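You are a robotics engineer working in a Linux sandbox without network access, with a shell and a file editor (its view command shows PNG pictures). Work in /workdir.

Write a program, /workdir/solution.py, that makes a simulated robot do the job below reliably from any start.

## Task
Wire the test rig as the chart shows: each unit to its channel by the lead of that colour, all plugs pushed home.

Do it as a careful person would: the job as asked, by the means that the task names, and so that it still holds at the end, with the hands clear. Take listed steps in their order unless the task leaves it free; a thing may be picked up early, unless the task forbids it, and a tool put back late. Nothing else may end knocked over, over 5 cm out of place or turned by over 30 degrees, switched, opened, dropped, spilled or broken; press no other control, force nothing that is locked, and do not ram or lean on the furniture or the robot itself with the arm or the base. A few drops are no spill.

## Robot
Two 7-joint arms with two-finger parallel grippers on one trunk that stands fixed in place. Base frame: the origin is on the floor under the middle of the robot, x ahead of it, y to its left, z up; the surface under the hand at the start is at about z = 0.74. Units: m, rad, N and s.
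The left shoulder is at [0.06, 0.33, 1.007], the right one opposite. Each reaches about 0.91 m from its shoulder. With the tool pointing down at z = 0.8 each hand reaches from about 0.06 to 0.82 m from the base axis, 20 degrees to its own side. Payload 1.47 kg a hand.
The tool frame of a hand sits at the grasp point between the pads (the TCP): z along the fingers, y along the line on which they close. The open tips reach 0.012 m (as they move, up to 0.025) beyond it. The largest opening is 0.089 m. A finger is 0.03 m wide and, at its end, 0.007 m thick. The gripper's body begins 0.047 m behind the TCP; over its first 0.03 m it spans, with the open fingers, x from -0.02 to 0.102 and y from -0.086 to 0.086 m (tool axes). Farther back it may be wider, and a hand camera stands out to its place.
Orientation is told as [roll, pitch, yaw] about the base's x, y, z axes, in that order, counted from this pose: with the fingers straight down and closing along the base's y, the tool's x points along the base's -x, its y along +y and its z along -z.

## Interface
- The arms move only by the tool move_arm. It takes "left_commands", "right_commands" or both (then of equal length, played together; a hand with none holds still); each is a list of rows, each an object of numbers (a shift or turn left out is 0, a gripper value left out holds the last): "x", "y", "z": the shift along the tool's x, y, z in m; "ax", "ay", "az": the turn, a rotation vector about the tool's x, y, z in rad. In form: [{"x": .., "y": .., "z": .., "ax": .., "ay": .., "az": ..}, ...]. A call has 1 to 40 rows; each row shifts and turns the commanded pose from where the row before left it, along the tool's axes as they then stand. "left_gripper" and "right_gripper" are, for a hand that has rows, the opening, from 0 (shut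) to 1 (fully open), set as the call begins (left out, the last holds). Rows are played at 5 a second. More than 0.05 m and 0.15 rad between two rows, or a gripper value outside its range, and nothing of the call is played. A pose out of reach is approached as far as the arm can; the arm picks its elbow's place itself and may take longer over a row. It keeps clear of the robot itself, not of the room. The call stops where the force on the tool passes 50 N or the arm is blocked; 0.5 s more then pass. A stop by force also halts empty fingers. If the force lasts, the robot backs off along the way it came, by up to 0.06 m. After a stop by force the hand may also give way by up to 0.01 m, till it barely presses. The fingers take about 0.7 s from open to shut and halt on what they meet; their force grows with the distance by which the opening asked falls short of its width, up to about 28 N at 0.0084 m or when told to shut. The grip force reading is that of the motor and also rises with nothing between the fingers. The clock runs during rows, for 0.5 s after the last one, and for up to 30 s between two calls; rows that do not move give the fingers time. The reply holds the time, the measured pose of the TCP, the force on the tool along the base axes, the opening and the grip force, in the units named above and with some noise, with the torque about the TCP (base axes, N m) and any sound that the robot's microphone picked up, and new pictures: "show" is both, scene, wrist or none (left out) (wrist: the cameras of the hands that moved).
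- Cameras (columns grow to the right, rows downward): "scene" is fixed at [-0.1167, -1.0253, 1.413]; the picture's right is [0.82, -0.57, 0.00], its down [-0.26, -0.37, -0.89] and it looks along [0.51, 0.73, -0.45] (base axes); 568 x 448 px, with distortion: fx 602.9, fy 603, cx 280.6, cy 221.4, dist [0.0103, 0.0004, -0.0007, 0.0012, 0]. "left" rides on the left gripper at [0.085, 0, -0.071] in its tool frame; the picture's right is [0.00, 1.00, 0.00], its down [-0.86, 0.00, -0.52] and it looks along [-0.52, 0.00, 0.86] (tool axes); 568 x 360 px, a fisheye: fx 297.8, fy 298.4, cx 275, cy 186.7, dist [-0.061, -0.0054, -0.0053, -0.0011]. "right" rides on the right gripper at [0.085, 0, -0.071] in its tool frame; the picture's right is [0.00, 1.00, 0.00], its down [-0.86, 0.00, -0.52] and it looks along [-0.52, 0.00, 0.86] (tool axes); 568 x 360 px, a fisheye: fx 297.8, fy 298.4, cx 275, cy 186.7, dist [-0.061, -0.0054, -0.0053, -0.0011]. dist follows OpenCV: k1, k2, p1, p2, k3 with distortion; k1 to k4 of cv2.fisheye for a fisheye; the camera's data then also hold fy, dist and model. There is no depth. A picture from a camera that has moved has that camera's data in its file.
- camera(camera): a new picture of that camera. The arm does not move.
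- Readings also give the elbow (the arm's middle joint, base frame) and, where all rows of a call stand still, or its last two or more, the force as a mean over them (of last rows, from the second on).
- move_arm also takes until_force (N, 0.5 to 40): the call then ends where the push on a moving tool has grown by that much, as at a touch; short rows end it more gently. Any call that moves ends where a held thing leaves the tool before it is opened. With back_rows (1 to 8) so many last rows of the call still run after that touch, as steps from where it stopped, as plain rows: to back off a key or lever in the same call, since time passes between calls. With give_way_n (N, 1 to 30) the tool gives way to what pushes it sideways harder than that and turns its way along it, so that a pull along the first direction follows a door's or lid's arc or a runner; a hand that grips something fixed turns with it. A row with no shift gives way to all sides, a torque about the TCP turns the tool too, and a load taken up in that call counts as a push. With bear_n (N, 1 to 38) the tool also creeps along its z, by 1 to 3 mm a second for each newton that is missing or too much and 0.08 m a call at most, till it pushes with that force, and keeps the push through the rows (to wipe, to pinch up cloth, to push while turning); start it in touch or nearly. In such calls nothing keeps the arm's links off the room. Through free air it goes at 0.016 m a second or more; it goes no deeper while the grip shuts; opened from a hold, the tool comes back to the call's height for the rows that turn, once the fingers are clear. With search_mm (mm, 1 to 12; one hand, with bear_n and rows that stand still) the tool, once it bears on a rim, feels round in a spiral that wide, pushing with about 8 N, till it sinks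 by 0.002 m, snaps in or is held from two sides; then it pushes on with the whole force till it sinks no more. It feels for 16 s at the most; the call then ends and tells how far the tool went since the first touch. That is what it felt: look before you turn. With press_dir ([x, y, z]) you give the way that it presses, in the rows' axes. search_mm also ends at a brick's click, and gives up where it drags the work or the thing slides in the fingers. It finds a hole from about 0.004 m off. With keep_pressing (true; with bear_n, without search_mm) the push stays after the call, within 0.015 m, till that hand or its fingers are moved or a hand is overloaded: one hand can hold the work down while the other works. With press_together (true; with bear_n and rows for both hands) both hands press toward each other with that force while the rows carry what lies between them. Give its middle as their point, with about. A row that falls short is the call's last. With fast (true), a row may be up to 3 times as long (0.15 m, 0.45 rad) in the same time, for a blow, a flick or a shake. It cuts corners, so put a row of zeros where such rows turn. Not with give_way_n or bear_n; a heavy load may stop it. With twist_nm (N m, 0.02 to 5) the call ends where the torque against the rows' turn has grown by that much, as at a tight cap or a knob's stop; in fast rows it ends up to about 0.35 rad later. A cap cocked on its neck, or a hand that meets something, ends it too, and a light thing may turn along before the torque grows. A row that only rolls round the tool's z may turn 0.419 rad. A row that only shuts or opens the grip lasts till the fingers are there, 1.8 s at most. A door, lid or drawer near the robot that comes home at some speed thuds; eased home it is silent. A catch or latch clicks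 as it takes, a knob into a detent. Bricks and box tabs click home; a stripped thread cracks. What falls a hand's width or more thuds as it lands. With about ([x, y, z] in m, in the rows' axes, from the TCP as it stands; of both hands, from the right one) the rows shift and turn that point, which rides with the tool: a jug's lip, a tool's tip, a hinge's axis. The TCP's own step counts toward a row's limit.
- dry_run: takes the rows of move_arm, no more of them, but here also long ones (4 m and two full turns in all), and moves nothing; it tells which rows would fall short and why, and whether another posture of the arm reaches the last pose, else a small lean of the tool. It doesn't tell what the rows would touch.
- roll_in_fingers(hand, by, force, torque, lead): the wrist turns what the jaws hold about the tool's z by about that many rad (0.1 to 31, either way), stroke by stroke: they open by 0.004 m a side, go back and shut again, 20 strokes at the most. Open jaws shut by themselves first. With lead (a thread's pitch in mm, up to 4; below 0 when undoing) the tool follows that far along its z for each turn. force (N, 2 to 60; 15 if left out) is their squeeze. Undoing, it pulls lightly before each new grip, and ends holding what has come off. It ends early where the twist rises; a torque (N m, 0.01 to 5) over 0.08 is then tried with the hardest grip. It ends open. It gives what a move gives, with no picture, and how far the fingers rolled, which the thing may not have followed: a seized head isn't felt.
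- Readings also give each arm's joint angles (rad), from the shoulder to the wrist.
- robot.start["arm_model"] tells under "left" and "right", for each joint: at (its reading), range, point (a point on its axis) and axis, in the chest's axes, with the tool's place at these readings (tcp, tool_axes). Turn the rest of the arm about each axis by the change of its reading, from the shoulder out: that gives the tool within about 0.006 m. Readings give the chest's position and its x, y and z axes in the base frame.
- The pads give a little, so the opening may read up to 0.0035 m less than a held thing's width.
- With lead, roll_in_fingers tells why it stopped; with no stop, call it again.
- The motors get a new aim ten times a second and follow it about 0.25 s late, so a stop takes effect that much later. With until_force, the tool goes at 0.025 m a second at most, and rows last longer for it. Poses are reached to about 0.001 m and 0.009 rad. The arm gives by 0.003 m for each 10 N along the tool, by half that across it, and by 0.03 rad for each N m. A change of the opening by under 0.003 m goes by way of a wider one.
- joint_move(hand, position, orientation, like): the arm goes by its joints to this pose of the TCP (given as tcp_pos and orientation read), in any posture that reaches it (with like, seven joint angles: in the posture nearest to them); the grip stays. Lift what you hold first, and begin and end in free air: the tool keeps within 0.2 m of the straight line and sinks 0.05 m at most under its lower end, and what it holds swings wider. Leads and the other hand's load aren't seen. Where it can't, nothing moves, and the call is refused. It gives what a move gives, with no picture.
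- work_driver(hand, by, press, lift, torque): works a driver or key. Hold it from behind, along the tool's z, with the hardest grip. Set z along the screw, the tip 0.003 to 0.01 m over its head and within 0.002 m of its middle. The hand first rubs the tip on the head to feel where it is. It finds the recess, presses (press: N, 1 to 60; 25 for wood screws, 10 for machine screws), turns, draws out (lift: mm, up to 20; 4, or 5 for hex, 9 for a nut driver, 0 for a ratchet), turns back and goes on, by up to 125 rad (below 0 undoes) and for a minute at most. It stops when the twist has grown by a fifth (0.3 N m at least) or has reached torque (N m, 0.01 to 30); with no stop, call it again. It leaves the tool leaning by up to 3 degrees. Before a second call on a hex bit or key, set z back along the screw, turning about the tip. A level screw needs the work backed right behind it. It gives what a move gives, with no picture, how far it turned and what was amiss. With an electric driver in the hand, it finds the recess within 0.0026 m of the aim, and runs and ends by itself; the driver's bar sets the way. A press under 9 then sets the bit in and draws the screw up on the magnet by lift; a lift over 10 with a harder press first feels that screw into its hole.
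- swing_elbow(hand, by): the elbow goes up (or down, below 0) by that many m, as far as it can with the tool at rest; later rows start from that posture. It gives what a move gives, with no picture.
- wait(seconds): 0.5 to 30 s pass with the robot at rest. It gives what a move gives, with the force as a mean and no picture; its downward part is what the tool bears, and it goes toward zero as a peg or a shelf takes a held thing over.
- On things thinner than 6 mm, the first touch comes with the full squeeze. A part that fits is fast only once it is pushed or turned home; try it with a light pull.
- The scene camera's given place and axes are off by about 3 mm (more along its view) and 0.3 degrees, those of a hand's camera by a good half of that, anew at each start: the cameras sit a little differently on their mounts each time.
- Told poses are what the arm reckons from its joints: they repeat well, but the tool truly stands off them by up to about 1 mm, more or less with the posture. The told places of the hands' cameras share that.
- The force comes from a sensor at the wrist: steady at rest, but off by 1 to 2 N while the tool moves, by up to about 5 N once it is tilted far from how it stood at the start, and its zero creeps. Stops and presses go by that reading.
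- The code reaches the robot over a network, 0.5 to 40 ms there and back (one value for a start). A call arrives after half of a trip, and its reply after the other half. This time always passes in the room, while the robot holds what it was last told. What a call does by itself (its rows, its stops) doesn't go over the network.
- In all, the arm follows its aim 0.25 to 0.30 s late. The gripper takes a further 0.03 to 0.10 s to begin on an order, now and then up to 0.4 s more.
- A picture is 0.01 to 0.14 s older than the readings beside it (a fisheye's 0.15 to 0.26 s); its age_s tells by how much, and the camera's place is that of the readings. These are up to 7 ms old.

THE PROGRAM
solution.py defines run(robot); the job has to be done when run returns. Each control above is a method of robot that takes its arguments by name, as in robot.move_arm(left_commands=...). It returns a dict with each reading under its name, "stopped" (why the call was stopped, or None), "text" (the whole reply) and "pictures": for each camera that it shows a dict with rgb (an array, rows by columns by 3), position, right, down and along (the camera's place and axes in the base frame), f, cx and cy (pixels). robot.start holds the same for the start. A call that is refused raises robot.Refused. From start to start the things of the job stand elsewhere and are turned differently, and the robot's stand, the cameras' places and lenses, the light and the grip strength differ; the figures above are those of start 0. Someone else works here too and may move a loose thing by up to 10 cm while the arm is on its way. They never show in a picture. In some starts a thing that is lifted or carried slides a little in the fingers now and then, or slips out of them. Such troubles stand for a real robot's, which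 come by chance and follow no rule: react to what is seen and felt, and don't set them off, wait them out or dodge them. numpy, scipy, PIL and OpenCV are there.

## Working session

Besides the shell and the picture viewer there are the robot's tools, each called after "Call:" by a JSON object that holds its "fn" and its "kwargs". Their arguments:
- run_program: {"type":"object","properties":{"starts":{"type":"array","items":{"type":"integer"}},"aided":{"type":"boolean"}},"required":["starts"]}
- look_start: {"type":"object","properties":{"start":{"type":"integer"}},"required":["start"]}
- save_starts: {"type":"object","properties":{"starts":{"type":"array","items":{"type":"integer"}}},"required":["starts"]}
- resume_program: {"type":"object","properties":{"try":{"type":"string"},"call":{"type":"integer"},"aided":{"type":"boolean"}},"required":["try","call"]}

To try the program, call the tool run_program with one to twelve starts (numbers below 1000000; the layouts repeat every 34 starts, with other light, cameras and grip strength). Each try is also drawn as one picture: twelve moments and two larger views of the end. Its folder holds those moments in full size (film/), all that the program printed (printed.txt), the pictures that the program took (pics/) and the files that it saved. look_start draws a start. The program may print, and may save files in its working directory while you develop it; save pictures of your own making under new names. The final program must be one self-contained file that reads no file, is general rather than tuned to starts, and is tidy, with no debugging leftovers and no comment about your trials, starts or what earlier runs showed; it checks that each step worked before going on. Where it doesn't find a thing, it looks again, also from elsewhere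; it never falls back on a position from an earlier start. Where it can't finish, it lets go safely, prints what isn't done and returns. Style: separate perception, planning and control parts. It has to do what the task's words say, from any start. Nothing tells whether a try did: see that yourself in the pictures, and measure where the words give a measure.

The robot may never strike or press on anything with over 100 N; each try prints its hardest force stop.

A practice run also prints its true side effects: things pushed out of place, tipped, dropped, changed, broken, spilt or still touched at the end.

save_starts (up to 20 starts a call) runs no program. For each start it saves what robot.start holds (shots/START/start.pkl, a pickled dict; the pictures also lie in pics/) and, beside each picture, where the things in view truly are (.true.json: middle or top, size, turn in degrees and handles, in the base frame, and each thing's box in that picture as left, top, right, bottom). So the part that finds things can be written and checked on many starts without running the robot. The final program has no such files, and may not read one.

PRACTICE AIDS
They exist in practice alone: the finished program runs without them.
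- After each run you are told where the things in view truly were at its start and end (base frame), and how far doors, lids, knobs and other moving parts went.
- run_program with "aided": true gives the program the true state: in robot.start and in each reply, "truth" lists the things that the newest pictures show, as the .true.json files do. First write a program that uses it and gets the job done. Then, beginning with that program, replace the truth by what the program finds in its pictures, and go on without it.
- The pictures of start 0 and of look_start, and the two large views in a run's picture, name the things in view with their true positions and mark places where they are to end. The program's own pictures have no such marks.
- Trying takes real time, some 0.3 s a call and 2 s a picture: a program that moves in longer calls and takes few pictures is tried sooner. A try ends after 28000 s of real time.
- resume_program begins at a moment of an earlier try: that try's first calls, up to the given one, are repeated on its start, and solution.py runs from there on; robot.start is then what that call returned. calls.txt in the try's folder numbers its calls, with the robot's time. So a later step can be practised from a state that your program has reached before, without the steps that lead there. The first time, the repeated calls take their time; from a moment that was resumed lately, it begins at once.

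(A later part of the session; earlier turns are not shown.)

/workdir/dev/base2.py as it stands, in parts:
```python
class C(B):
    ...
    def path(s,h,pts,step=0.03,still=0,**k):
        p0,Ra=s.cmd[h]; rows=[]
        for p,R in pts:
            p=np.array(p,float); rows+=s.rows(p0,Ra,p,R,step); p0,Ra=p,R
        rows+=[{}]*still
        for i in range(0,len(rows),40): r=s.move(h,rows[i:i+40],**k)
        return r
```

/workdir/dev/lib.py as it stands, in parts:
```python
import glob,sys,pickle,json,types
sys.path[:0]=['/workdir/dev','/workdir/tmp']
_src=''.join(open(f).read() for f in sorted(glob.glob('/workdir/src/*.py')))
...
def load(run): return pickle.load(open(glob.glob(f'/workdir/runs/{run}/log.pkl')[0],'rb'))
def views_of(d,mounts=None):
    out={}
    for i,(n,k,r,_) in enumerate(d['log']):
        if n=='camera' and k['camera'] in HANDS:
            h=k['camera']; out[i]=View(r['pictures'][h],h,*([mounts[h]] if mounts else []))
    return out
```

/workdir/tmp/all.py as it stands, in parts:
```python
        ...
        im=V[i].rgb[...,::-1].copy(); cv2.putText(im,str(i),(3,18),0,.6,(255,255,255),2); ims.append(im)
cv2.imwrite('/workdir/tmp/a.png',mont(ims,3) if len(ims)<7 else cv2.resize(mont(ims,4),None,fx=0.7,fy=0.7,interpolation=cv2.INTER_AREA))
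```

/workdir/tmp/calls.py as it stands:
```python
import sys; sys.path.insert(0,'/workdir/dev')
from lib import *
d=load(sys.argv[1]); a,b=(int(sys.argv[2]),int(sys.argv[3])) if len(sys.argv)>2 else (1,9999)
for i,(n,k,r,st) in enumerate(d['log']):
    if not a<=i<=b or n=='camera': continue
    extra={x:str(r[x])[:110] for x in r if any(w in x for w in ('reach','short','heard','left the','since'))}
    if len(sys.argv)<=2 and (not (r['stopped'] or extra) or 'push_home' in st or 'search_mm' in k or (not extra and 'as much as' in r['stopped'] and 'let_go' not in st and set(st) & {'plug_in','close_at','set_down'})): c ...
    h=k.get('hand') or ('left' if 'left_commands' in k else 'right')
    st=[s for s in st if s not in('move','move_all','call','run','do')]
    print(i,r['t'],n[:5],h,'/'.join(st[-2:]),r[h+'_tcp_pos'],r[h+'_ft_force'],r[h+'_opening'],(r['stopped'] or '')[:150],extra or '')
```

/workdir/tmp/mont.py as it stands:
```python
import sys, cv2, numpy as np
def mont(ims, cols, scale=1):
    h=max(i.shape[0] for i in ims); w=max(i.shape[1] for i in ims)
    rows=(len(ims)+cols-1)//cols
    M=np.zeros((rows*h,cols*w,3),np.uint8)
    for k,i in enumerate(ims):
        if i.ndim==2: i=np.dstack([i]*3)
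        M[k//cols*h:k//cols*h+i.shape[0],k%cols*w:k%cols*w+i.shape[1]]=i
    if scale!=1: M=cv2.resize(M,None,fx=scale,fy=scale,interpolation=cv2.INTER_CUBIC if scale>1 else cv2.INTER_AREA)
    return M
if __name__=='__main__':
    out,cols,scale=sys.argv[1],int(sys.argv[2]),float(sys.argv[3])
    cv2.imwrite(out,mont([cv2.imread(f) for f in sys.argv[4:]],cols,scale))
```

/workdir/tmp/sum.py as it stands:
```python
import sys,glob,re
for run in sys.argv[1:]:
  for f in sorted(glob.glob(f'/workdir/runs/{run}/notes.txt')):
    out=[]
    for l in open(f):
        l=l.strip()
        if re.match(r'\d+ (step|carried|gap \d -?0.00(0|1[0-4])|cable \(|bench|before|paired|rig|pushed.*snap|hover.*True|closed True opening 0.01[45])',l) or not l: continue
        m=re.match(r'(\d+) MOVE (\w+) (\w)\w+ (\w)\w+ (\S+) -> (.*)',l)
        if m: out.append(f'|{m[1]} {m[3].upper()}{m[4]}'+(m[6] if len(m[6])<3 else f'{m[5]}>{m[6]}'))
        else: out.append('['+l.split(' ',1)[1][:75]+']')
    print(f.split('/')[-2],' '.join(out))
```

Call:
{"fn": "run_program", "kwargs": {"starts": [1027,1028,1030,1031], "aided": true}}

```text
start 1027: the program ran to its end; ended at 498 s after 331 calls; force stops 0; side effects: none; picture: runs/021_start1027/film.png
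truly, at the start (base frame, m): red lead middle [0.32, 0.285, 0.743]; red plug middle [0.43, 0.348, 0.747], turned -79.0 degrees; red plug middle [0.446, 0.269, 0.747], turned -79.0 degrees; blue lead middle [0.353, 0.163, 0.743]; blue plug middle [0.48, 0.163, 0.747], turned -108.0 degrees; blue plug middle [0.455, 0.087, 0.747], turned -108.0 degrees; yellow lead middle [0.348, -0.031, 0.743]; yellow plug middle [0.457, 0.035, 0.747], turned -77.0 degrees; yellow plug middle [0.475, -0.043, 0.747], turned -77.0 degrees; green lead middle [0.332, -0.173, 0.743]; green plug middle [0.458, -0.156, 0.747], turned -100.0 degrees; green plug middle [0.443, -0.234, 0.747], turned -100.0 degrees; wiring chart middle [0.794, 0.171, 0.873], turned -95.0 degrees
truly, at the end (base frame, m): red lead middle [0.441, -0.017, 0.758]; red plug middle [0.552, 0.085, 0.78], turned -90.0 degrees; red plug middle [0.552, -0.12, 0.78], turned -90.0 degrees; blue lead middle [0.451, 0.113, 0.758]; blue plug middle [0.552, 0.24, 0.78], turned -90.0 degrees; blue plug middle [0.552, -0.015, 0.78], turned -90.0 degrees; yellow lead middle [0.453, -0.097, 0.757]; yellow plug middle [0.552, 0.035, 0.78], turned -90.0 degrees; yellow plug middle [0.552, -0.23, 0.78], turned -90.0 degrees; green lead middle [0.443, 0.25, 0.758]; green plug middle [0.552, 0.35, 0.78], turned -90.0 degrees; green plug middle [0.552, 0.135, 0.78], turned -90.0 degrees; pony middle [0.347, -0.524, 0.787], turned -90.0 degrees; pony middle [0.397, -0.524, 0.787], turned -90.0 degrees; pony middle [0.347, -0.59, 0.787], turned -90.0 degrees; pony middle [0.397, -0.59, 0.787], turned -90.0 degrees
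All four leads are wired as the chart shows.
real time 805

start 1028: the program ran to its end; ended at 454 s after 292 calls; force stops 0; side effects: none; picture: runs/021_start1028/film.png
truly, at the start (base frame, m): red lead middle [0.238, 0.271, 0.743]; red plug middle [0.365, 0.259, 0.747], turned -114.0 degrees; red plug middle [0.333, 0.186, 0.747], turned -114.0 degrees; blue lead middle [0.301, 0.035, 0.743]; blue plug middle [0.398, 0.117, 0.747], turned -68.0 degrees; blue plug middle [0.428, 0.043, 0.747], turned -68.0 degrees; yellow lead middle [0.309, -0.093, 0.743]; yellow plug middle [0.426, -0.043, 0.747], turned -85.0 degrees; yellow plug middle [0.433, -0.122, 0.747], turned -85.0 degrees; green lead middle [0.324, -0.218, 0.743]; green plug middle [0.451, -0.227, 0.747], turned -112.0 degrees; green plug middle [0.42, -0.301, 0.747], turned -112.0 degrees
truly, at the end (base frame, m): red lead middle [0.391, -0.067, 0.758]; red plug middle [0.502, 0.035, 0.78], turned -90.0 degrees; red plug middle [0.502, -0.17, 0.78], turned -90.0 degrees; blue lead middle [0.401, 0.063, 0.758]; blue plug middle [0.502, 0.19, 0.78], turned -90.0 degrees; blue plug middle [0.502, -0.065, 0.78], turned -90.0 degrees; yellow lead middle [0.403, -0.147, 0.757]; yellow plug middle [0.502, -0.015, 0.78], turned -90.0 degrees; yellow plug middle [0.502, -0.28, 0.78], turned -90.0 degrees; green lead middle [0.393, 0.193, 0.758]; green plug middle [0.502, 0.3, 0.78], turned -90.0 degrees; green plug middle [0.502, 0.085, 0.78], turned -90.0 degrees; pony middle [0.297, -0.574, 0.787], turned -90.0 degrees; pony middle [0.347, -0.574, 0.787], turned -90.0 degrees; pony middle [0.297, -0.64, 0.787], turned -90.0 degrees; pony middle [0.347, -0.64,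 0.787], turned -90.0 degrees
All four leads are wired as the chart shows.
real time 1051

start 1030: the program ran to its end; ended at 26 s after 27 calls; force stops 0; side effects: none; picture: runs/021_start1030/film.png
truly, at the start (base frame, m): red lead middle [0.3, 0.307, 0.743]; red plug middle [0.41, 0.371, 0.747], turned -78.0 degrees; red plug middle [0.426, 0.292, 0.747], turned -78.0 degrees; blue lead middle [0.313, 0.16, 0.743]; blue plug middle [0.438, 0.18, 0.747], turned -99.0 degrees; blue plug middle [0.425, 0.101, 0.747], turned -99.0 degrees; yellow lead middle [0.303, -0.01, 0.743]; yellow plug middle [0.421, 0.038, 0.747], turned -86.0 degrees; yellow plug middle [0.427, -0.042, 0.747], turned -86.0 degrees; green lead middle [0.249, -0.215, 0.743]; green plug middle [0.351, -0.138, 0.747], turned -71.0 degrees; green plug middle [0.376, -0.214, 0.747], turned -71.0 degrees; wiring chart middle [0.766, 0.002, 0.873], turned -92.0 degrees
truly, at the end (base frame, m): red lead middle [0.3, 0.307, 0.743]; red plug middle [0.41, 0.371, 0.747], turned -78.0 degrees; red plug middle [0.426, 0.292, 0.747], turned -78.0 degrees; blue lead middle [0.313, 0.16, 0.743]; blue plug middle [0.438, 0.18, 0.747], turned -99.0 degrees; blue plug middle [0.425, 0.101, 0.747], turned -99.0 degrees; yellow lead middle [0.303, -0.01, 0.743]; yellow plug middle [0.421, 0.038, 0.747], turned -86.0 degrees; yellow plug middle [0.427, -0.042, 0.747], turned -86.0 degrees; green lead middle [0.249, -0.215, 0.743]; green plug middle [0.351, -0.138, 0.747], turned -71.0 degrees; green plug middle [0.376, -0.214, 0.747], turned -71.0 degrees; pony middle [0.297, -0.524, 0.787], turned -90.0 degrees; pony middle [0.347, -0.524, 0.787], turned -90.0 degrees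; pony middle [0.297, -0.59, 0.787], turned -90.0 degrees; pony middle [0.347, -0.59, 0.787], turned -90.0 degrees
Not done: the chart can't be read. Leads not wired: red, yellow, green, blue.
real time 51

start 1031: the program ran to its end; ended at 481 s after 316 calls; force stops 0; side effects: none; picture: runs/021_start1031/film.png
truly, at the start (base frame, m): red lead middle [0.269, 0.234, 0.743]; red plug middle [0.393, 0.261, 0.747], turned -96.0 degrees; red plug middle [0.384, 0.181, 0.747], turned -96.0 degrees; blue lead middle [0.277, 0.03, 0.743]; blue plug middle [0.356, 0.129, 0.747], turned -57.0 degrees; blue plug middle [0.4, 0.062, 0.747], turned -57.0 degrees; yellow lead middle [0.339, -0.114, 0.744]; yellow plug middle [0.413, -0.01, 0.747], turned -53.0 degrees; yellow plug middle [0.46, -0.074, 0.747], turned -54.0 degrees; green lead middle [0.304, -0.171, 0.743]; green plug middle [0.43, -0.154, 0.748], turned -101.0 degrees; green plug middle [0.414, -0.233, 0.747], turned -101.0 degrees; wiring chart middle [0.769, 0.041, 0.873], turned -93.0 degrees
truly, at the end (base frame, m): red lead middle [0.408, -0.042, 0.763]; red plug middle [0.502, 0.035, 0.78], turned -90.0 degrees; red plug middle [0.502, -0.17, 0.78], turned -91.0 degrees; blue lead middle [0.404, 0.076, 0.761]; blue plug middle [0.502, 0.19, 0.78], turned -90.0 degrees; blue plug middle [0.502, -0.065, 0.78], turned -90.0 degrees; yellow lead middle [0.413, -0.128, 0.757]; yellow plug middle [0.502, -0.015, 0.78], turned -90.0 degrees; yellow plug middle [0.502, -0.28, 0.78], turned -91.0 degrees; green lead middle [0.399, 0.149, 0.761]; green plug middle [0.387, -0.055, 0.759], turned -19.0 degrees; green plug middle [0.502, 0.3, 0.78], turned -90.0 degrees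; pony middle [0.297, -0.574, 0.787], turned -90.0 degrees; pony middle [0.347, -0.574, 0.787], turned -90.0 degrees; pony middle [0.297, -0.64, 0.787], turned -90.0 degrees; pony middle [0.347, -0.64, 0.787], turned -90.0 degrees
Not done: no loose plug can be found and reached. Leads not wired: green.
real time 936
```

```bash
cd /workdir && cat > tmp/rep.sh <<'E'
cd /workdir; N=${1:-$(ls runs | tail -1 | cut -c1-3)}; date
python3 tmp/sum.py "${N}_*" | sed -E 's/\([-0-9.,]*\)>\([-0-9.,]*\)/>/g; s/\|[0-9]+ //g' | cut -c1-1200
for r in runs/${N}_*; do python3 tmp/calls.py $(basename $r) | cut -c1-220 | sed "s/^/${r##*start}: /"; done
E
sh tmp/rep.sh; grep -h pushed runs/021_*/notes.txt | awk '{print $4,$5,$7,$8}' | tr '\n' ';'; grep -c step runs/021_*/notes.txt
```

```text
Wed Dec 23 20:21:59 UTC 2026
021_start1027 Rg> Rg> Ly4 Ry7 Lr> Lb1 Rb5 Lr6 Lr3 Rg> Lg0 LB> Lg2
021_start1028 Rg> Rg> Ry4 Ry7 [touch 0.0037] [searched 0.0246] Lb1 Rb5 Lr6 Lr3 Rg> Lg0 Rg2
021_start1030 
021_start1031 Rg> Rg> Ry4 Rg> Ry7 Lr> Lb1 Rb5 Lr6 Lr3 Rg> Lg0 [closed True opening 0.0204 z 0.7674 raised 0.0011 pre 0.033] [touch 0.0011] [searched 0.0200] LT> [tug caught True 0.0027] [tug dragged True None] [HOOKED]
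1030: 10 7.3 move_ left <module>/survey [0.4359, 0.229, 0.8569] [-0.2, 0.1, -0.2] 0.0888  {'left hand out of reach, approached as far as the arm can': 'row 5 (row 5: joint 7 at its end (1 is at the shoulder); short by 0.004 m 
1030: 15 12.6 move_ left read_chart/look_from [0.4262, 0.1379, 0.9338] [0.3, 0.1, 0.0] 0.0888  {'left hand out of reach, approached as far as the arm can': "row 3 (row 3: the arm would meet the robot's body; short by 0.01 m an
1030: 17 13.4 move_ left read_chart/look_from [0.4263, 0.1383, 0.9338] [0.2, -0.1, -0.2] 0.0888  {'left hand out of reach, approached as far as the arm can': "row 1 (row 1: the arm would meet the robot's body; short by 0.029 m
1030: 19 14.5 move_ left read_chart/look_from [0.4263, 0.1382, 0.9338] [0.0, 0.0, 0.0] 0.0888  {'left hand out of reach, approached as far as the arm can': "row 1 (row 1: the arm would meet the robot's body; short by 0.028 m a
1030: 21 15.5 move_ left read_chart/look_from [0.4263, 0.1382, 0.9338] [0.1, 0.0, -0.2] 0.0888  {'left hand out of reach, approached as far as the arm can': "row 1 (row 1: the arm would meet the robot's body; short by 0.037 m 
1030: 23 16.5 move_ left read_chart/look_from [0.4263, 0.1382, 0.9338] [0.0, 0.0, 0.0] 0.0888  {'left hand out of reach, approached as far as the arm can': "row 1 (row 1: the arm would meet the robot's body; short by 0.024 m a
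1031: 309 466.5 move_ left let_go/feel [0.3926, 0.1384, 0.8707] [0.0, 0.0, 0.1] 0.0281 stopped in row 8 (left hand): the force on the tool changed by as much as was asked; the commanded pose now lies on the row's line, as far 
0.0305 snap [-15.2 2.2;0.0292 snap [-12.9 -0.3;0.0300 snap [-13.9 0.9;0.0284 snap [-13. -1.7;0.0302 snap [-18.4 5.4;0.0290 snap [-16. 1.7;0.0297 snap [-19.8 1.1;0.0299 snap [-20.3 2.2;0.0290 snap [-13. -1.4;0.0309 snap [-15.1 1.3;0.0306 snap [-20.4 0.5;0.0300 snap [-17.1 -2.;0.0299 snap [-16.1 3.8;0.0306 snap [-16.9 1.7;0.0302 snap [-18.1 -0.7;0.0304 snap [-15.8 -3.6;0.0293 snap [-18.2 -2.2;0.0289 snap [-15. -0.3;0.0300 snap [-14.3 0.;0.0309 snap [-15.5 -1.8;0.0302 snap [-19. 2.6;0.0295 snap [-15.4 0.9;0.0301 snap [-18. -0.5;runs/021_start1027/notes.txt:65
runs/021_start1028/notes.txt:60
runs/021_start1030/notes.txt:0
runs/021_start1031/notes.txt:57
```

```bash
cd /workdir && tail -7 runs/021_start1031/notes.txt | cut -c1-200; python3 - <<'E'
import sys; sys.path.insert(0,'/workdir/dev')
from lib import *
d=load('021_start1031'); V=views_of(d); B=[n for n,t,_ in d['notes'] if t.startswith('bench')]
ims=[]
for i in B[:6]+B[-4:-1]:
    im=cv2.resize(V[i].rgb[:250,40:380,::-1],None,fx=1.6,fy=1.6,interpolation=cv2.INTER_CUBIC); cv2.putText(im,str(i),(3,18),0,.6,(255,255,255),2); ims.append(im)
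cv2.imwrite('/workdir/tmp/a.png',mont(ims,3))
E
```

```text
296 bench {'green': [(0.15, -0.075, -2.33)]}
296 MOVE g left TUG (0.11,0.07,1.5) -> (0.11,0.13,1.5)
300 cable (array([0.39635652, 0.08326041, 0.75733333]), np.float64(1.3873153756277765))
304 tug caught True 0.0027
305 tug dragged True None
309 HOOKED
314 bench {'green': [(0.115, -0.058, -1.83)]}
```

View /workdir/tmp/a.png

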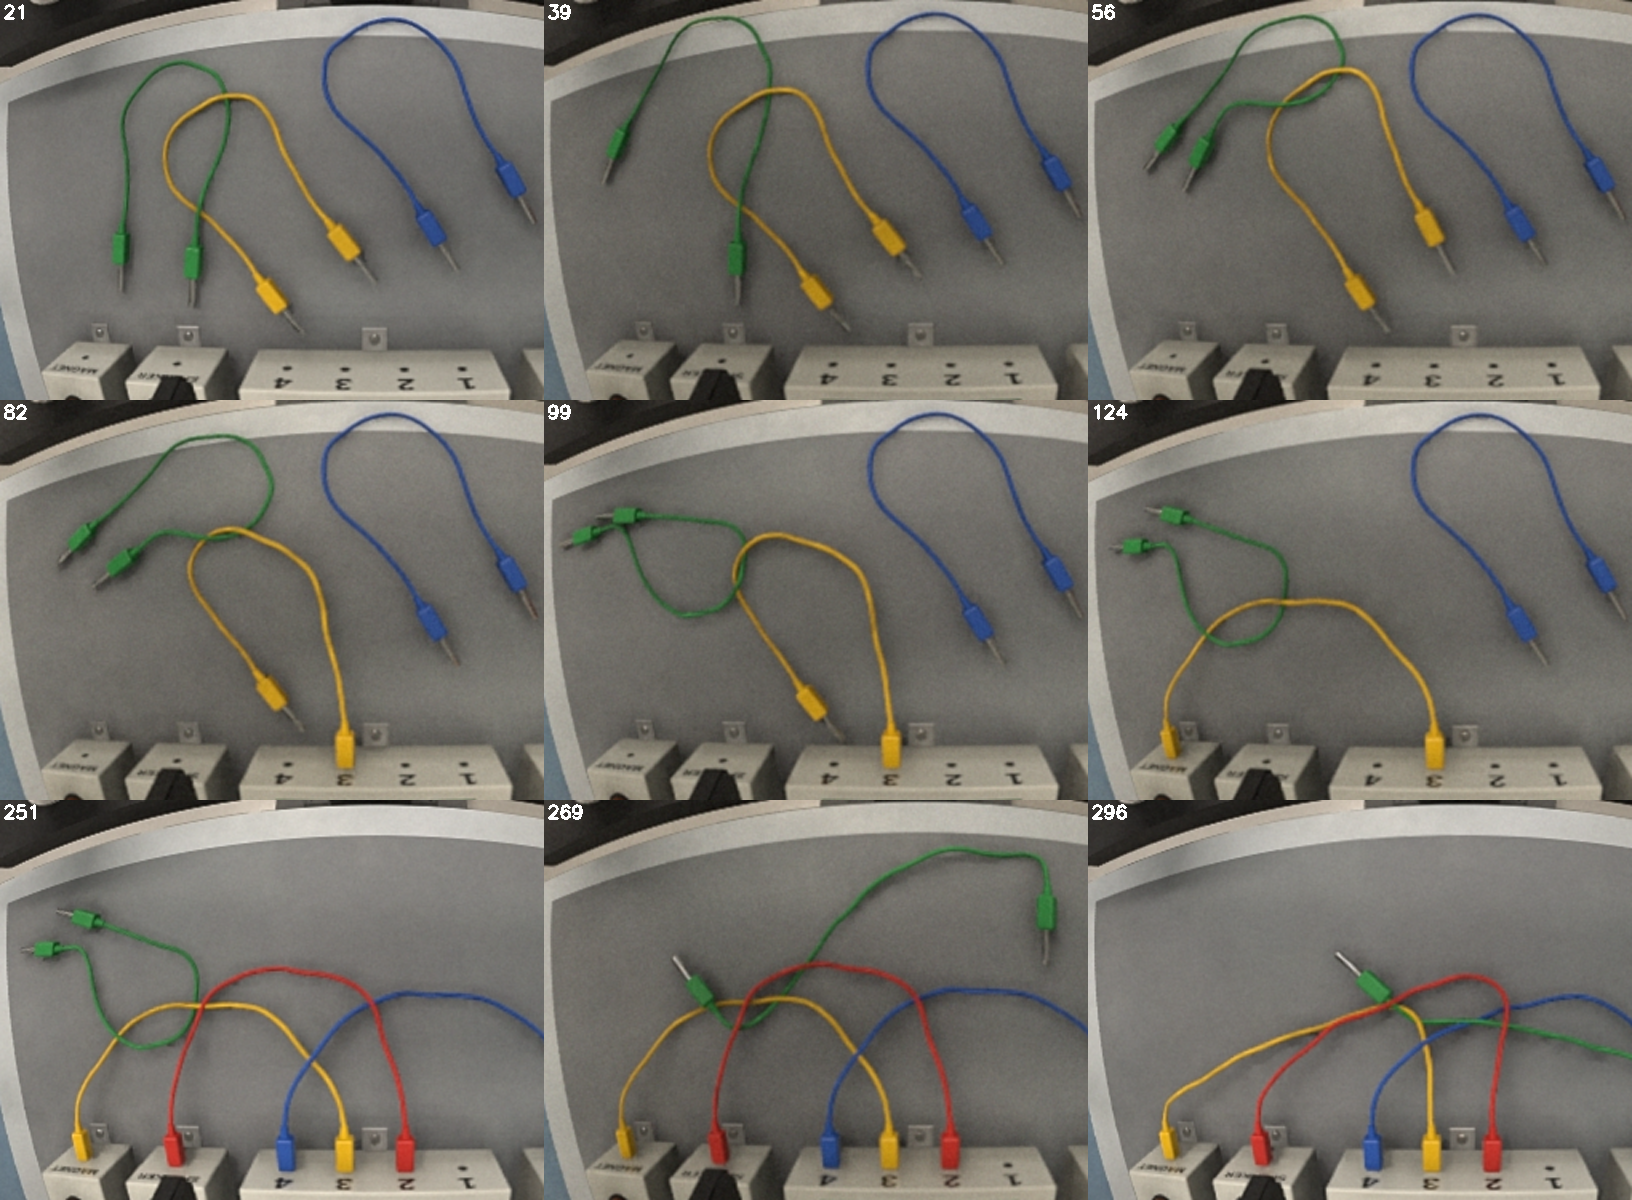

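```bash
cd /workdir && wc -l src/*.py && cat src/00_head.py src/10_geometry.py src/20_rig.py src/21_chart.py
```

```text
   48 src/00_head.py
  130 src/10_geometry.py
   87 src/20_rig.py
  101 src/21_chart.py
  227 src/22_plugs.py
   68 src/24_bench.py
  275 src/30_plan.py
  104 src/40_arms.py
  181 src/45_hands.py
  204 src/50_job.py
 1425 total
"""Wire the test rig as its chart shows: each unit to its channel, by the lead of that colour.

Parts: geometry and camera model, perception (rig, chart, plugs), planning
(order, hands, ways), control (arms, grasp, insertion) and the job that ties them.
"""
import itertools
from dataclasses import dataclass
from functools import cached_property

import cv2
import numpy as np
from scipy import ndimage
from scipy.optimize import least_squares
from scipy.spatial import cKDTree
from scipy.spatial.transform import Rotation

HANDS = ("left", "right")
SIDE = {"left": 1.0, "right": -1.0}
COLOURS = ("red", "yellow", "green", "blue")

# The bench and the rig. Sockets are counted from the robot's left to its right.
TABLE_Z = 0.74
BENCH_DEPTH = 0.31
SOCKET_Z = TABLE_Z + 0.040
SOCKET_OFFSETS = np.array([0.29, 0.18, 0.075, 0.025, -0.025, -0.075, -0.18, -0.29])
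UNIT_SOCKETS = (0, 1, 6, 7)
CHANNEL_SOCKETS = (2, 3, 4, 5)

# A plug's frame sits in the middle of its square body, with x toward the pin.
BODY_LENGTH = 0.028
BODY_WIDTH = 0.015
PIN_LENGTH = 0.030
SLEEVE_LENGTH = 0.012
PIN_TIP = BODY_LENGTH / 2 + PIN_LENGTH
PLUG_TAIL = BODY_LENGTH / 2 + SLEEVE_LENGTH
LYING_Z = TABLE_Z + BODY_WIDTH / 2
CABLE_LENGTH = 0.38
CABLE_Z = TABLE_Z + 0.002

# The gripper. At GRIP_Z the nearly shut fingers end just above the bench.
FULL_OPENING = 0.0887
FINGER_WIDTH = 0.030
GRIP_Z = TABLE_Z + 0.027
GRIP_BACK = 0.007

UP = np.array([0.0, 0.0, 1.0])


# ======================================================================
# Geometry and camera model
# ======================================================================

def turned(yaw=0.0, pitch=0.0, roll=0.0):
    return Rotation.from_euler("xyz", [roll, pitch, yaw]).as_matrix()


def tool_axes(yaw=0.0, pitch=0.0, roll=0.0):
    """The tool's axes as columns; all angles zero is straight down."""
    return turned(yaw, pitch, roll) @ np.diag([-1.0, 1.0, -1.0])


def heading(yaw):
    return np.array([np.cos(yaw), np.sin(yaw), 0.0])


def wrapped(angle):
    return (angle + np.pi) % (2 * np.pi) - np.pi


def unit(vectors):
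    return vectors / (np.linalg.norm(vectors, axis=-1, keepdims=True) + 1e-12)


def shares(count):
    """The middles of about so many equal parts of 0..1."""
    count = int(round(count))
    return (np.arange(count) + 0.5) / max(count, 1)


def at_height(point, z):
    """A point or pose, moved to the height z."""
    return np.array([point[0], point[1], z, *point[3:]])


def pose_at(position, yaw=0.0, pitch=0.0):
    return np.array([*position, yaw, pitch, 0.0])


def shifted(pose, shift):
    return pose + np.array([*shift, 0.0, 0.0, 0.0])


def others(colour):
    return [other for other in COLOURS if other != colour]


def sample(image, pixels):
    """Bilinear values of a one-channel image at (column, row) places."""
    return ndimage.map_coordinates(image, [pixels[..., 1], pixels[..., 0]], float, order=1, mode="nearest")


class View:
    """A hand camera's fisheye picture; mount is the shift and turn that correct its told place."""

    def __init__(self, picture, hand, mount=(0.0,) * 6):
        self.picture, self.hand = picture, hand
        self.rgb = np.asarray(picture["rgb"])
        told = np.array([picture["right"], picture["down"], picture["along"]], float)
        self.position = np.asarray(picture["position"], float) + np.asarray(mount[:3]) @ told
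        self.axes = Rotation.from_rotvec(mount[3:]).as_matrix() @ told
        self.focal = np.array([picture["f"], picture.get("fy", picture["f"])], float)
        self.centre = np.array([picture["cx"], picture["cy"]], float)
        self.dist = np.asarray(picture["dist"], float)

    def _stretch(self, angle):
        k, a2 = self.dist, angle * angle
        return 1 + a2 * (k[0] + a2 * (k[1] + a2 * (k[2] + a2 * k[3])))

    def project(self, points):
        local = (np.asarray(points, float) - self.position) @ self.axes.T
        radius = np.hypot(local[..., 0], local[..., 1]) + 1e-12
        angle = np.arctan2(radius, local[..., 2])
        reach = angle * self._stretch(np.minimum(angle, 1.25))
        return local[..., :2] * (reach / radius)[..., None] * self.focal + self.centre

    def rays(self, pixels):
        flat = (np.asarray(pixels, float) - self.centre) / self.focal
        reach = np.linalg.norm(flat, axis=-1) + 1e-12
        angle = reach
        for _ in range(10):
            angle = reach / self._stretch(np.minimum(angle, 1.25))
        local = np.concatenate([flat * (np.sin(angle) / reach)[..., None], np.cos(angle)[..., None]], -1)
        return local @ self.axes

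    def on_level(self, pixels, z):
        """Where the pixels' rays meet the height z (far away for rays that don't go down)."""
        rays = self.rays(pixels)
        return self.position + rays * ((z - self.position[2]) / np.minimum(rays[..., 2:], -1e-3))

    def shows(self, pixels, margin=3):
        rows, columns = self.rgb.shape[:2]
        inside = (pixels >= margin).all(-1) & (pixels[..., 0] < columns - margin) & (pixels[..., 1] < rows - margin)
        return inside & (np.linalg.norm((pixels - self.centre) / self.focal, axis=-1) < 0.95)

    def resampled(self, image, points):
        pixels = self.project(points).astype(np.float32)
        return cv2.remap(image, pixels[..., 0], pixels[..., 1], cv2.INTER_LINEAR)

    @cached_property
    def grey(self):
        return self.rgb.astype(np.float32).mean(axis=2)

    @cached_property
    def colours(self):
        return ColourMaps(self.rgb)


class Rig:
    """The row of sockets: its middle on the bench, and the heading on which plugs go in."""

    def __init__(self, x, y, yaw):
        self.origin = np.array([x, y, 0.0])
        self.yaw = yaw
        self.inward, self.leftward = heading(yaw), heading(yaw + np.pi / 2)
        self.sockets = self.point(0.0, SOCKET_OFFSETS, SOCKET_Z)

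    def point(self, out, side, z):
        """The place that lies `out` before the faces and `side` to the left of the middle."""
        out, side, z = (np.asarray(a, float)[..., None] for a in (out, side, z))
        return self.origin - out * self.inward + side * self.leftward + z * UP

    def out(self, points):
        return (self.origin - points) @ self.inward

    def side(self, points):
        return (points - self.origin) @ self.leftward


# ======================================================================
# Perception: the rig
# ======================================================================

def find_holes(view):
    """Pixels of small dark dots on a pale upright face, as a socket would look."""
    smooth = cv2.GaussianBlur(view.grey, (0, 0), 0.8)
    dips = cv2.GaussianBlur(view.grey, (0, 0), 1.5)
    around = cv2.morphologyEx(smooth, cv2.MORPH_CLOSE, np.ones((21, 21), np.uint8))
    rows, columns = np.nonzero((dips == cv2.erode(dips, np.ones((7, 7), np.uint8))) & (smooth < 0.75 * around))
    pixels = np.stack([columns, rows], -1).astype(float)
    pixels = pixels[view.shows(pixels, 10)]
    angles = np.linspace(0, 2 * np.pi, 16, endpoint=False)
    circle = np.stack([0 * angles, np.cos(angles), np.sin(angles)], -1)
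    holes = []
    for pixel, place in zip(pixels, view.on_level(pixels, SOCKET_Z)):
        if np.linalg.norm(place - view.position) > 0.7:
            continue
        ring = view.project(place + 0.0075 * circle)
        rim, core = sample(smooth, ring), sample(smooth, pixel[None])[0]
        level = np.median(rim)
        if level < 30 or core > 0.72 * level or rim.min() - core < 0.55 * (level - core):
            continue
        low = np.maximum(np.floor(ring.min(0)), 0).astype(int)
        high = np.ceil(ring.max(0)).astype(int) + 1
        patch = smooth[low[1]:high[1], low[0]:high[0]]
        inside = cv2.fillConvexPoly(np.zeros(patch.shape, np.uint8), np.round(ring - low).astype(np.int32), 1)
        weight = np.clip((level - patch) / (level - core) - 0.35, 0, 0.45) * inside
        if weight.any():
            middle = low + np.array(ndimage.center_of_mass(weight))[::-1]
            if all(np.linalg.norm(middle - other) > 4 for other in holes):
                holes.append(middle)
    return np.array(holes).reshape(-1, 2)


def locate_rig(views):
    """The pose of the socket row that explains the most holes, or None."""
    places = np.concatenate([view.on_level(find_holes(view), SOCKET_Z) for view in views])
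    if len(places) < 6:
        return None
    tree = cKDTree(places)
    best, best_score = None, 0.0
    for left, right in itertools.permutations(places, 2):
        span = left - right
        length, yaw = np.linalg.norm(span), np.arctan2(-span[0], span[1])
        if length < 0.14 or abs(yaw) > 0.7:
            continue
        for i, j in itertools.combinations(range(len(SOCKET_OFFSETS)), 2):
            if abs(SOCKET_OFFSETS[i] - SOCKET_OFFSETS[j] - length) > 0.008:
                continue
            middle = (left + right) / 2 - span / length * (SOCKET_OFFSETS[i] + SOCKET_OFFSETS[j]) / 2
            rig = Rig(middle[0], middle[1], yaw)
            misses = tree.query(rig.sockets, k=2)[0]
            score = (np.clip(1 - (misses / 0.012) ** 2, 0, None) @ [1.0, 0.3]).sum()
            if score > best_score and (misses[:, 0] < 0.01).sum() >= 6:
                best, best_score = rig, score
    return best


def sockets_seen(view, rig, within=0.01):
    """{socket: pixel} for the open sockets that the view shows."""
    holes = find_holes(view)
    if not len(holes):
        return {}
    misses, nearest = cKDTree(view.on_level(holes, SOCKET_Z)).query(rig.sockets)
    return {socket: holes[nearest[socket]] for socket in np.flatnonzero(misses < within)}


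def calibrate(views, rig):
    """Fit the rig's pose and the cameras' mounts to the sockets as seen from several sides."""
    sightings = [(view, sockets_seen(view, rig, 0.014)) for view in views]
    sightings = [(view, list(seen), np.array(list(seen.values()))) for view, seen in sightings if seen]
    spread = np.array([0.002, 0.002, 0.003, 0.003, 0.003, 0.003])

    def unpacked(values):
        fitted = Rig(*(np.array([*rig.origin[:2], rig.yaw]) + 0.003 * values[:3]))
        return fitted, {hand: spread * values[3 + 6 * k:9 + 6 * k] for k, hand in enumerate(HANDS)}

    def residuals(values):
        fitted, mounts = unpacked(values)
        errors = [View(view.picture, view.hand, mounts[view.hand]).project(fitted.sockets[sockets]) - pixels
                  for view, sockets, pixels in sightings]
        return np.concatenate([np.concatenate(errors).ravel() / 0.5, 0.7 * values[3:]])

    return unpacked(least_squares(residuals, np.zeros(15), loss="soft_l1", f_scale=2.0).x)


# ======================================================================
# Perception: the chart
# ======================================================================

def upright_grid(rig, out, sides, heights, cell):
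    """Points on a plane along the rig's faces, in rows and columns as a reader sees them."""
    z, side = np.mgrid[max(heights):min(heights):-cell, max(sides):min(sides):-cell]
    return rig.point(out, side, z)


def bars_in(mask):
    """The left and right ends of the long, thin, level patches of a mask."""
    labels, count = ndimage.label(mask)
    bars = []
    for label in range(1, count + 1):
        rows, columns = np.nonzero(labels == label)
        if np.ptp(columns) < 70:
            continue
        line = np.polyfit(columns, rows, 1)
        if abs(line[0]) < 0.4 and np.std(rows - np.polyval(line, columns)) < 0.035 * np.ptp(columns):
            ends = np.array([columns.min(), columns.max()])
            bars.append(np.stack([ends, np.polyval(line, ends)], -1))
    return bars


def lettering(patch, width):
    """The print in the middle of a grey patch, cut to its bounds and scaled for comparing; or None."""
    paper = cv2.morphologyEx(cv2.GaussianBlur(patch, (0, 0), 1.5), cv2.MORPH_CLOSE, np.ones((35, 35), np.uint8))
    ink = np.clip(1 - cv2.GaussianBlur(patch, (0, 0), 1.0) / (paper + 1), 0, 1)
    rows, columns = patch.shape
    depth = np.percentile(ink[rows // 4:-rows // 4, columns // 4:-columns // 4], 95)
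    labels, _ = ndimage.label(ink > max(0.55 * depth, 0.1))
    strokes = [box for box in ndimage.find_objects(labels)
               if 0 < box[0].start < 0.45 * rows and 0.55 * rows < box[0].stop < rows
               and 0 < box[1].start and box[1].stop < columns]
    if not strokes:
        return None
    bounds = tuple(slice(min(box[k].start for box in strokes), max(box[k].stop for box in strokes)) for k in (0, 1))
    print_ = cv2.GaussianBlur(cv2.resize(ink[bounds], (width, 16), interpolation=cv2.INTER_AREA), (0, 0), 1.0)
    return unit((print_ - print_.mean()).ravel())


NAME_WIDTH, NUMBER_WIDTH = 80, 12


def chart_rows(view, rig):
    """{colour: (number's lettering, name's lettering)} from the chart's four rows, or None."""
    grid = upright_grid(rig, -0.24, (-0.5, 0.5), (TABLE_Z - 0.06, TABLE_Z + 0.36), 0.001)
    found = [bars_in(view.resampled(view.colours.mask[colour].astype(np.uint8), grid)) for colour in COLOURS]
    choices = [np.array(choice) for choice in itertools.product(*found)]
    if not choices:
        return None
    bars = min(choices, key=lambda ends: ends[..., 0].std(axis=0).sum())
    ranks = bars[..., 1].mean(axis=1).argsort().argsort()
    sheet = np.array([(end, rank) for rank in ranks for end in (0, 1)], np.float32)
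    homography = cv2.findHomography(sheet, bars.reshape(-1, 2).astype(np.float32))[0]
    if homography is None:
        return None
    flat = view.resampled(view.grey, grid)

    def cell(left, right, rank, width):
        down, across = np.mgrid[rank - 0.45:rank + 0.27:0.012, left:right:0.0036]
        places = cv2.perspectiveTransform(np.dstack([across, down]), homography)
        return lettering(sample(flat, places), width)

    return {colour: (cell(-0.245, -0.025, rank, NUMBER_WIDTH), cell(1.015, 1.76, rank, NAME_WIDTH))
            for colour, rank in zip(COLOURS, ranks)}


def socket_labels(views, rig, socket):
    """The lettering over a socket, from each view that has it near and from the front."""
    half, width = (0.039, NAME_WIDTH) if socket in UNIT_SOCKETS else (0.014, NUMBER_WIDTH)
    grid = upright_grid(rig, 0.0, SOCKET_OFFSETS[socket] + np.array([-half, half]),
                        (SOCKET_Z + 0.012, SOCKET_Z + 0.038), 0.0004)
    return [lettering(view.resampled(view.grey, grid), width) for view in views
            if view.shows(view.project(grid)).all() and unit(rig.sockets[socket] - view.position) @ rig.inward > 0.5]


def paired(wanted, labels):
    """{colour: socket} by the likeness of the letterings, or None if that is in doubt."""
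    scores = np.array([[max([0.0] + [text @ label for label in seen if text is not None and label is not None])
                        for seen in labels.values()] for text in wanted.values()])
    totals = {order: scores[range(len(order)), order] for order in itertools.permutations(range(len(labels)))}
    second, best = sorted(totals, key=lambda order: totals[order].sum())[-2:]
    _note(f'paired {totals[best].round(2)} margin {totals[best].sum() - totals[second].sum():.2f}')
    if np.sort(totals[best])[1] < 0.6 or totals[best].sum() - totals[second].sum() < 0.2:
        return None
    return {colour: list(labels)[k] for colour, k in zip(wanted, best)}


def read_chart(view, label_views, rig):
    """{colour: (left socket, right socket)} as the chart asks, or None if it can't be read."""
    rows = chart_rows(view, rig)
    if rows is None:
        return None
    ends = [paired({colour: row[k] for colour, row in rows.items()},
                   {socket: socket_labels(label_views, rig, socket) for socket in sockets})
            for k, sockets in enumerate((CHANNEL_SOCKETS, UNIT_SOCKETS))]
    return {colour: tuple(sorted(end[colour] for end in ends)) for colour in rows} if all(ends) else None
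```

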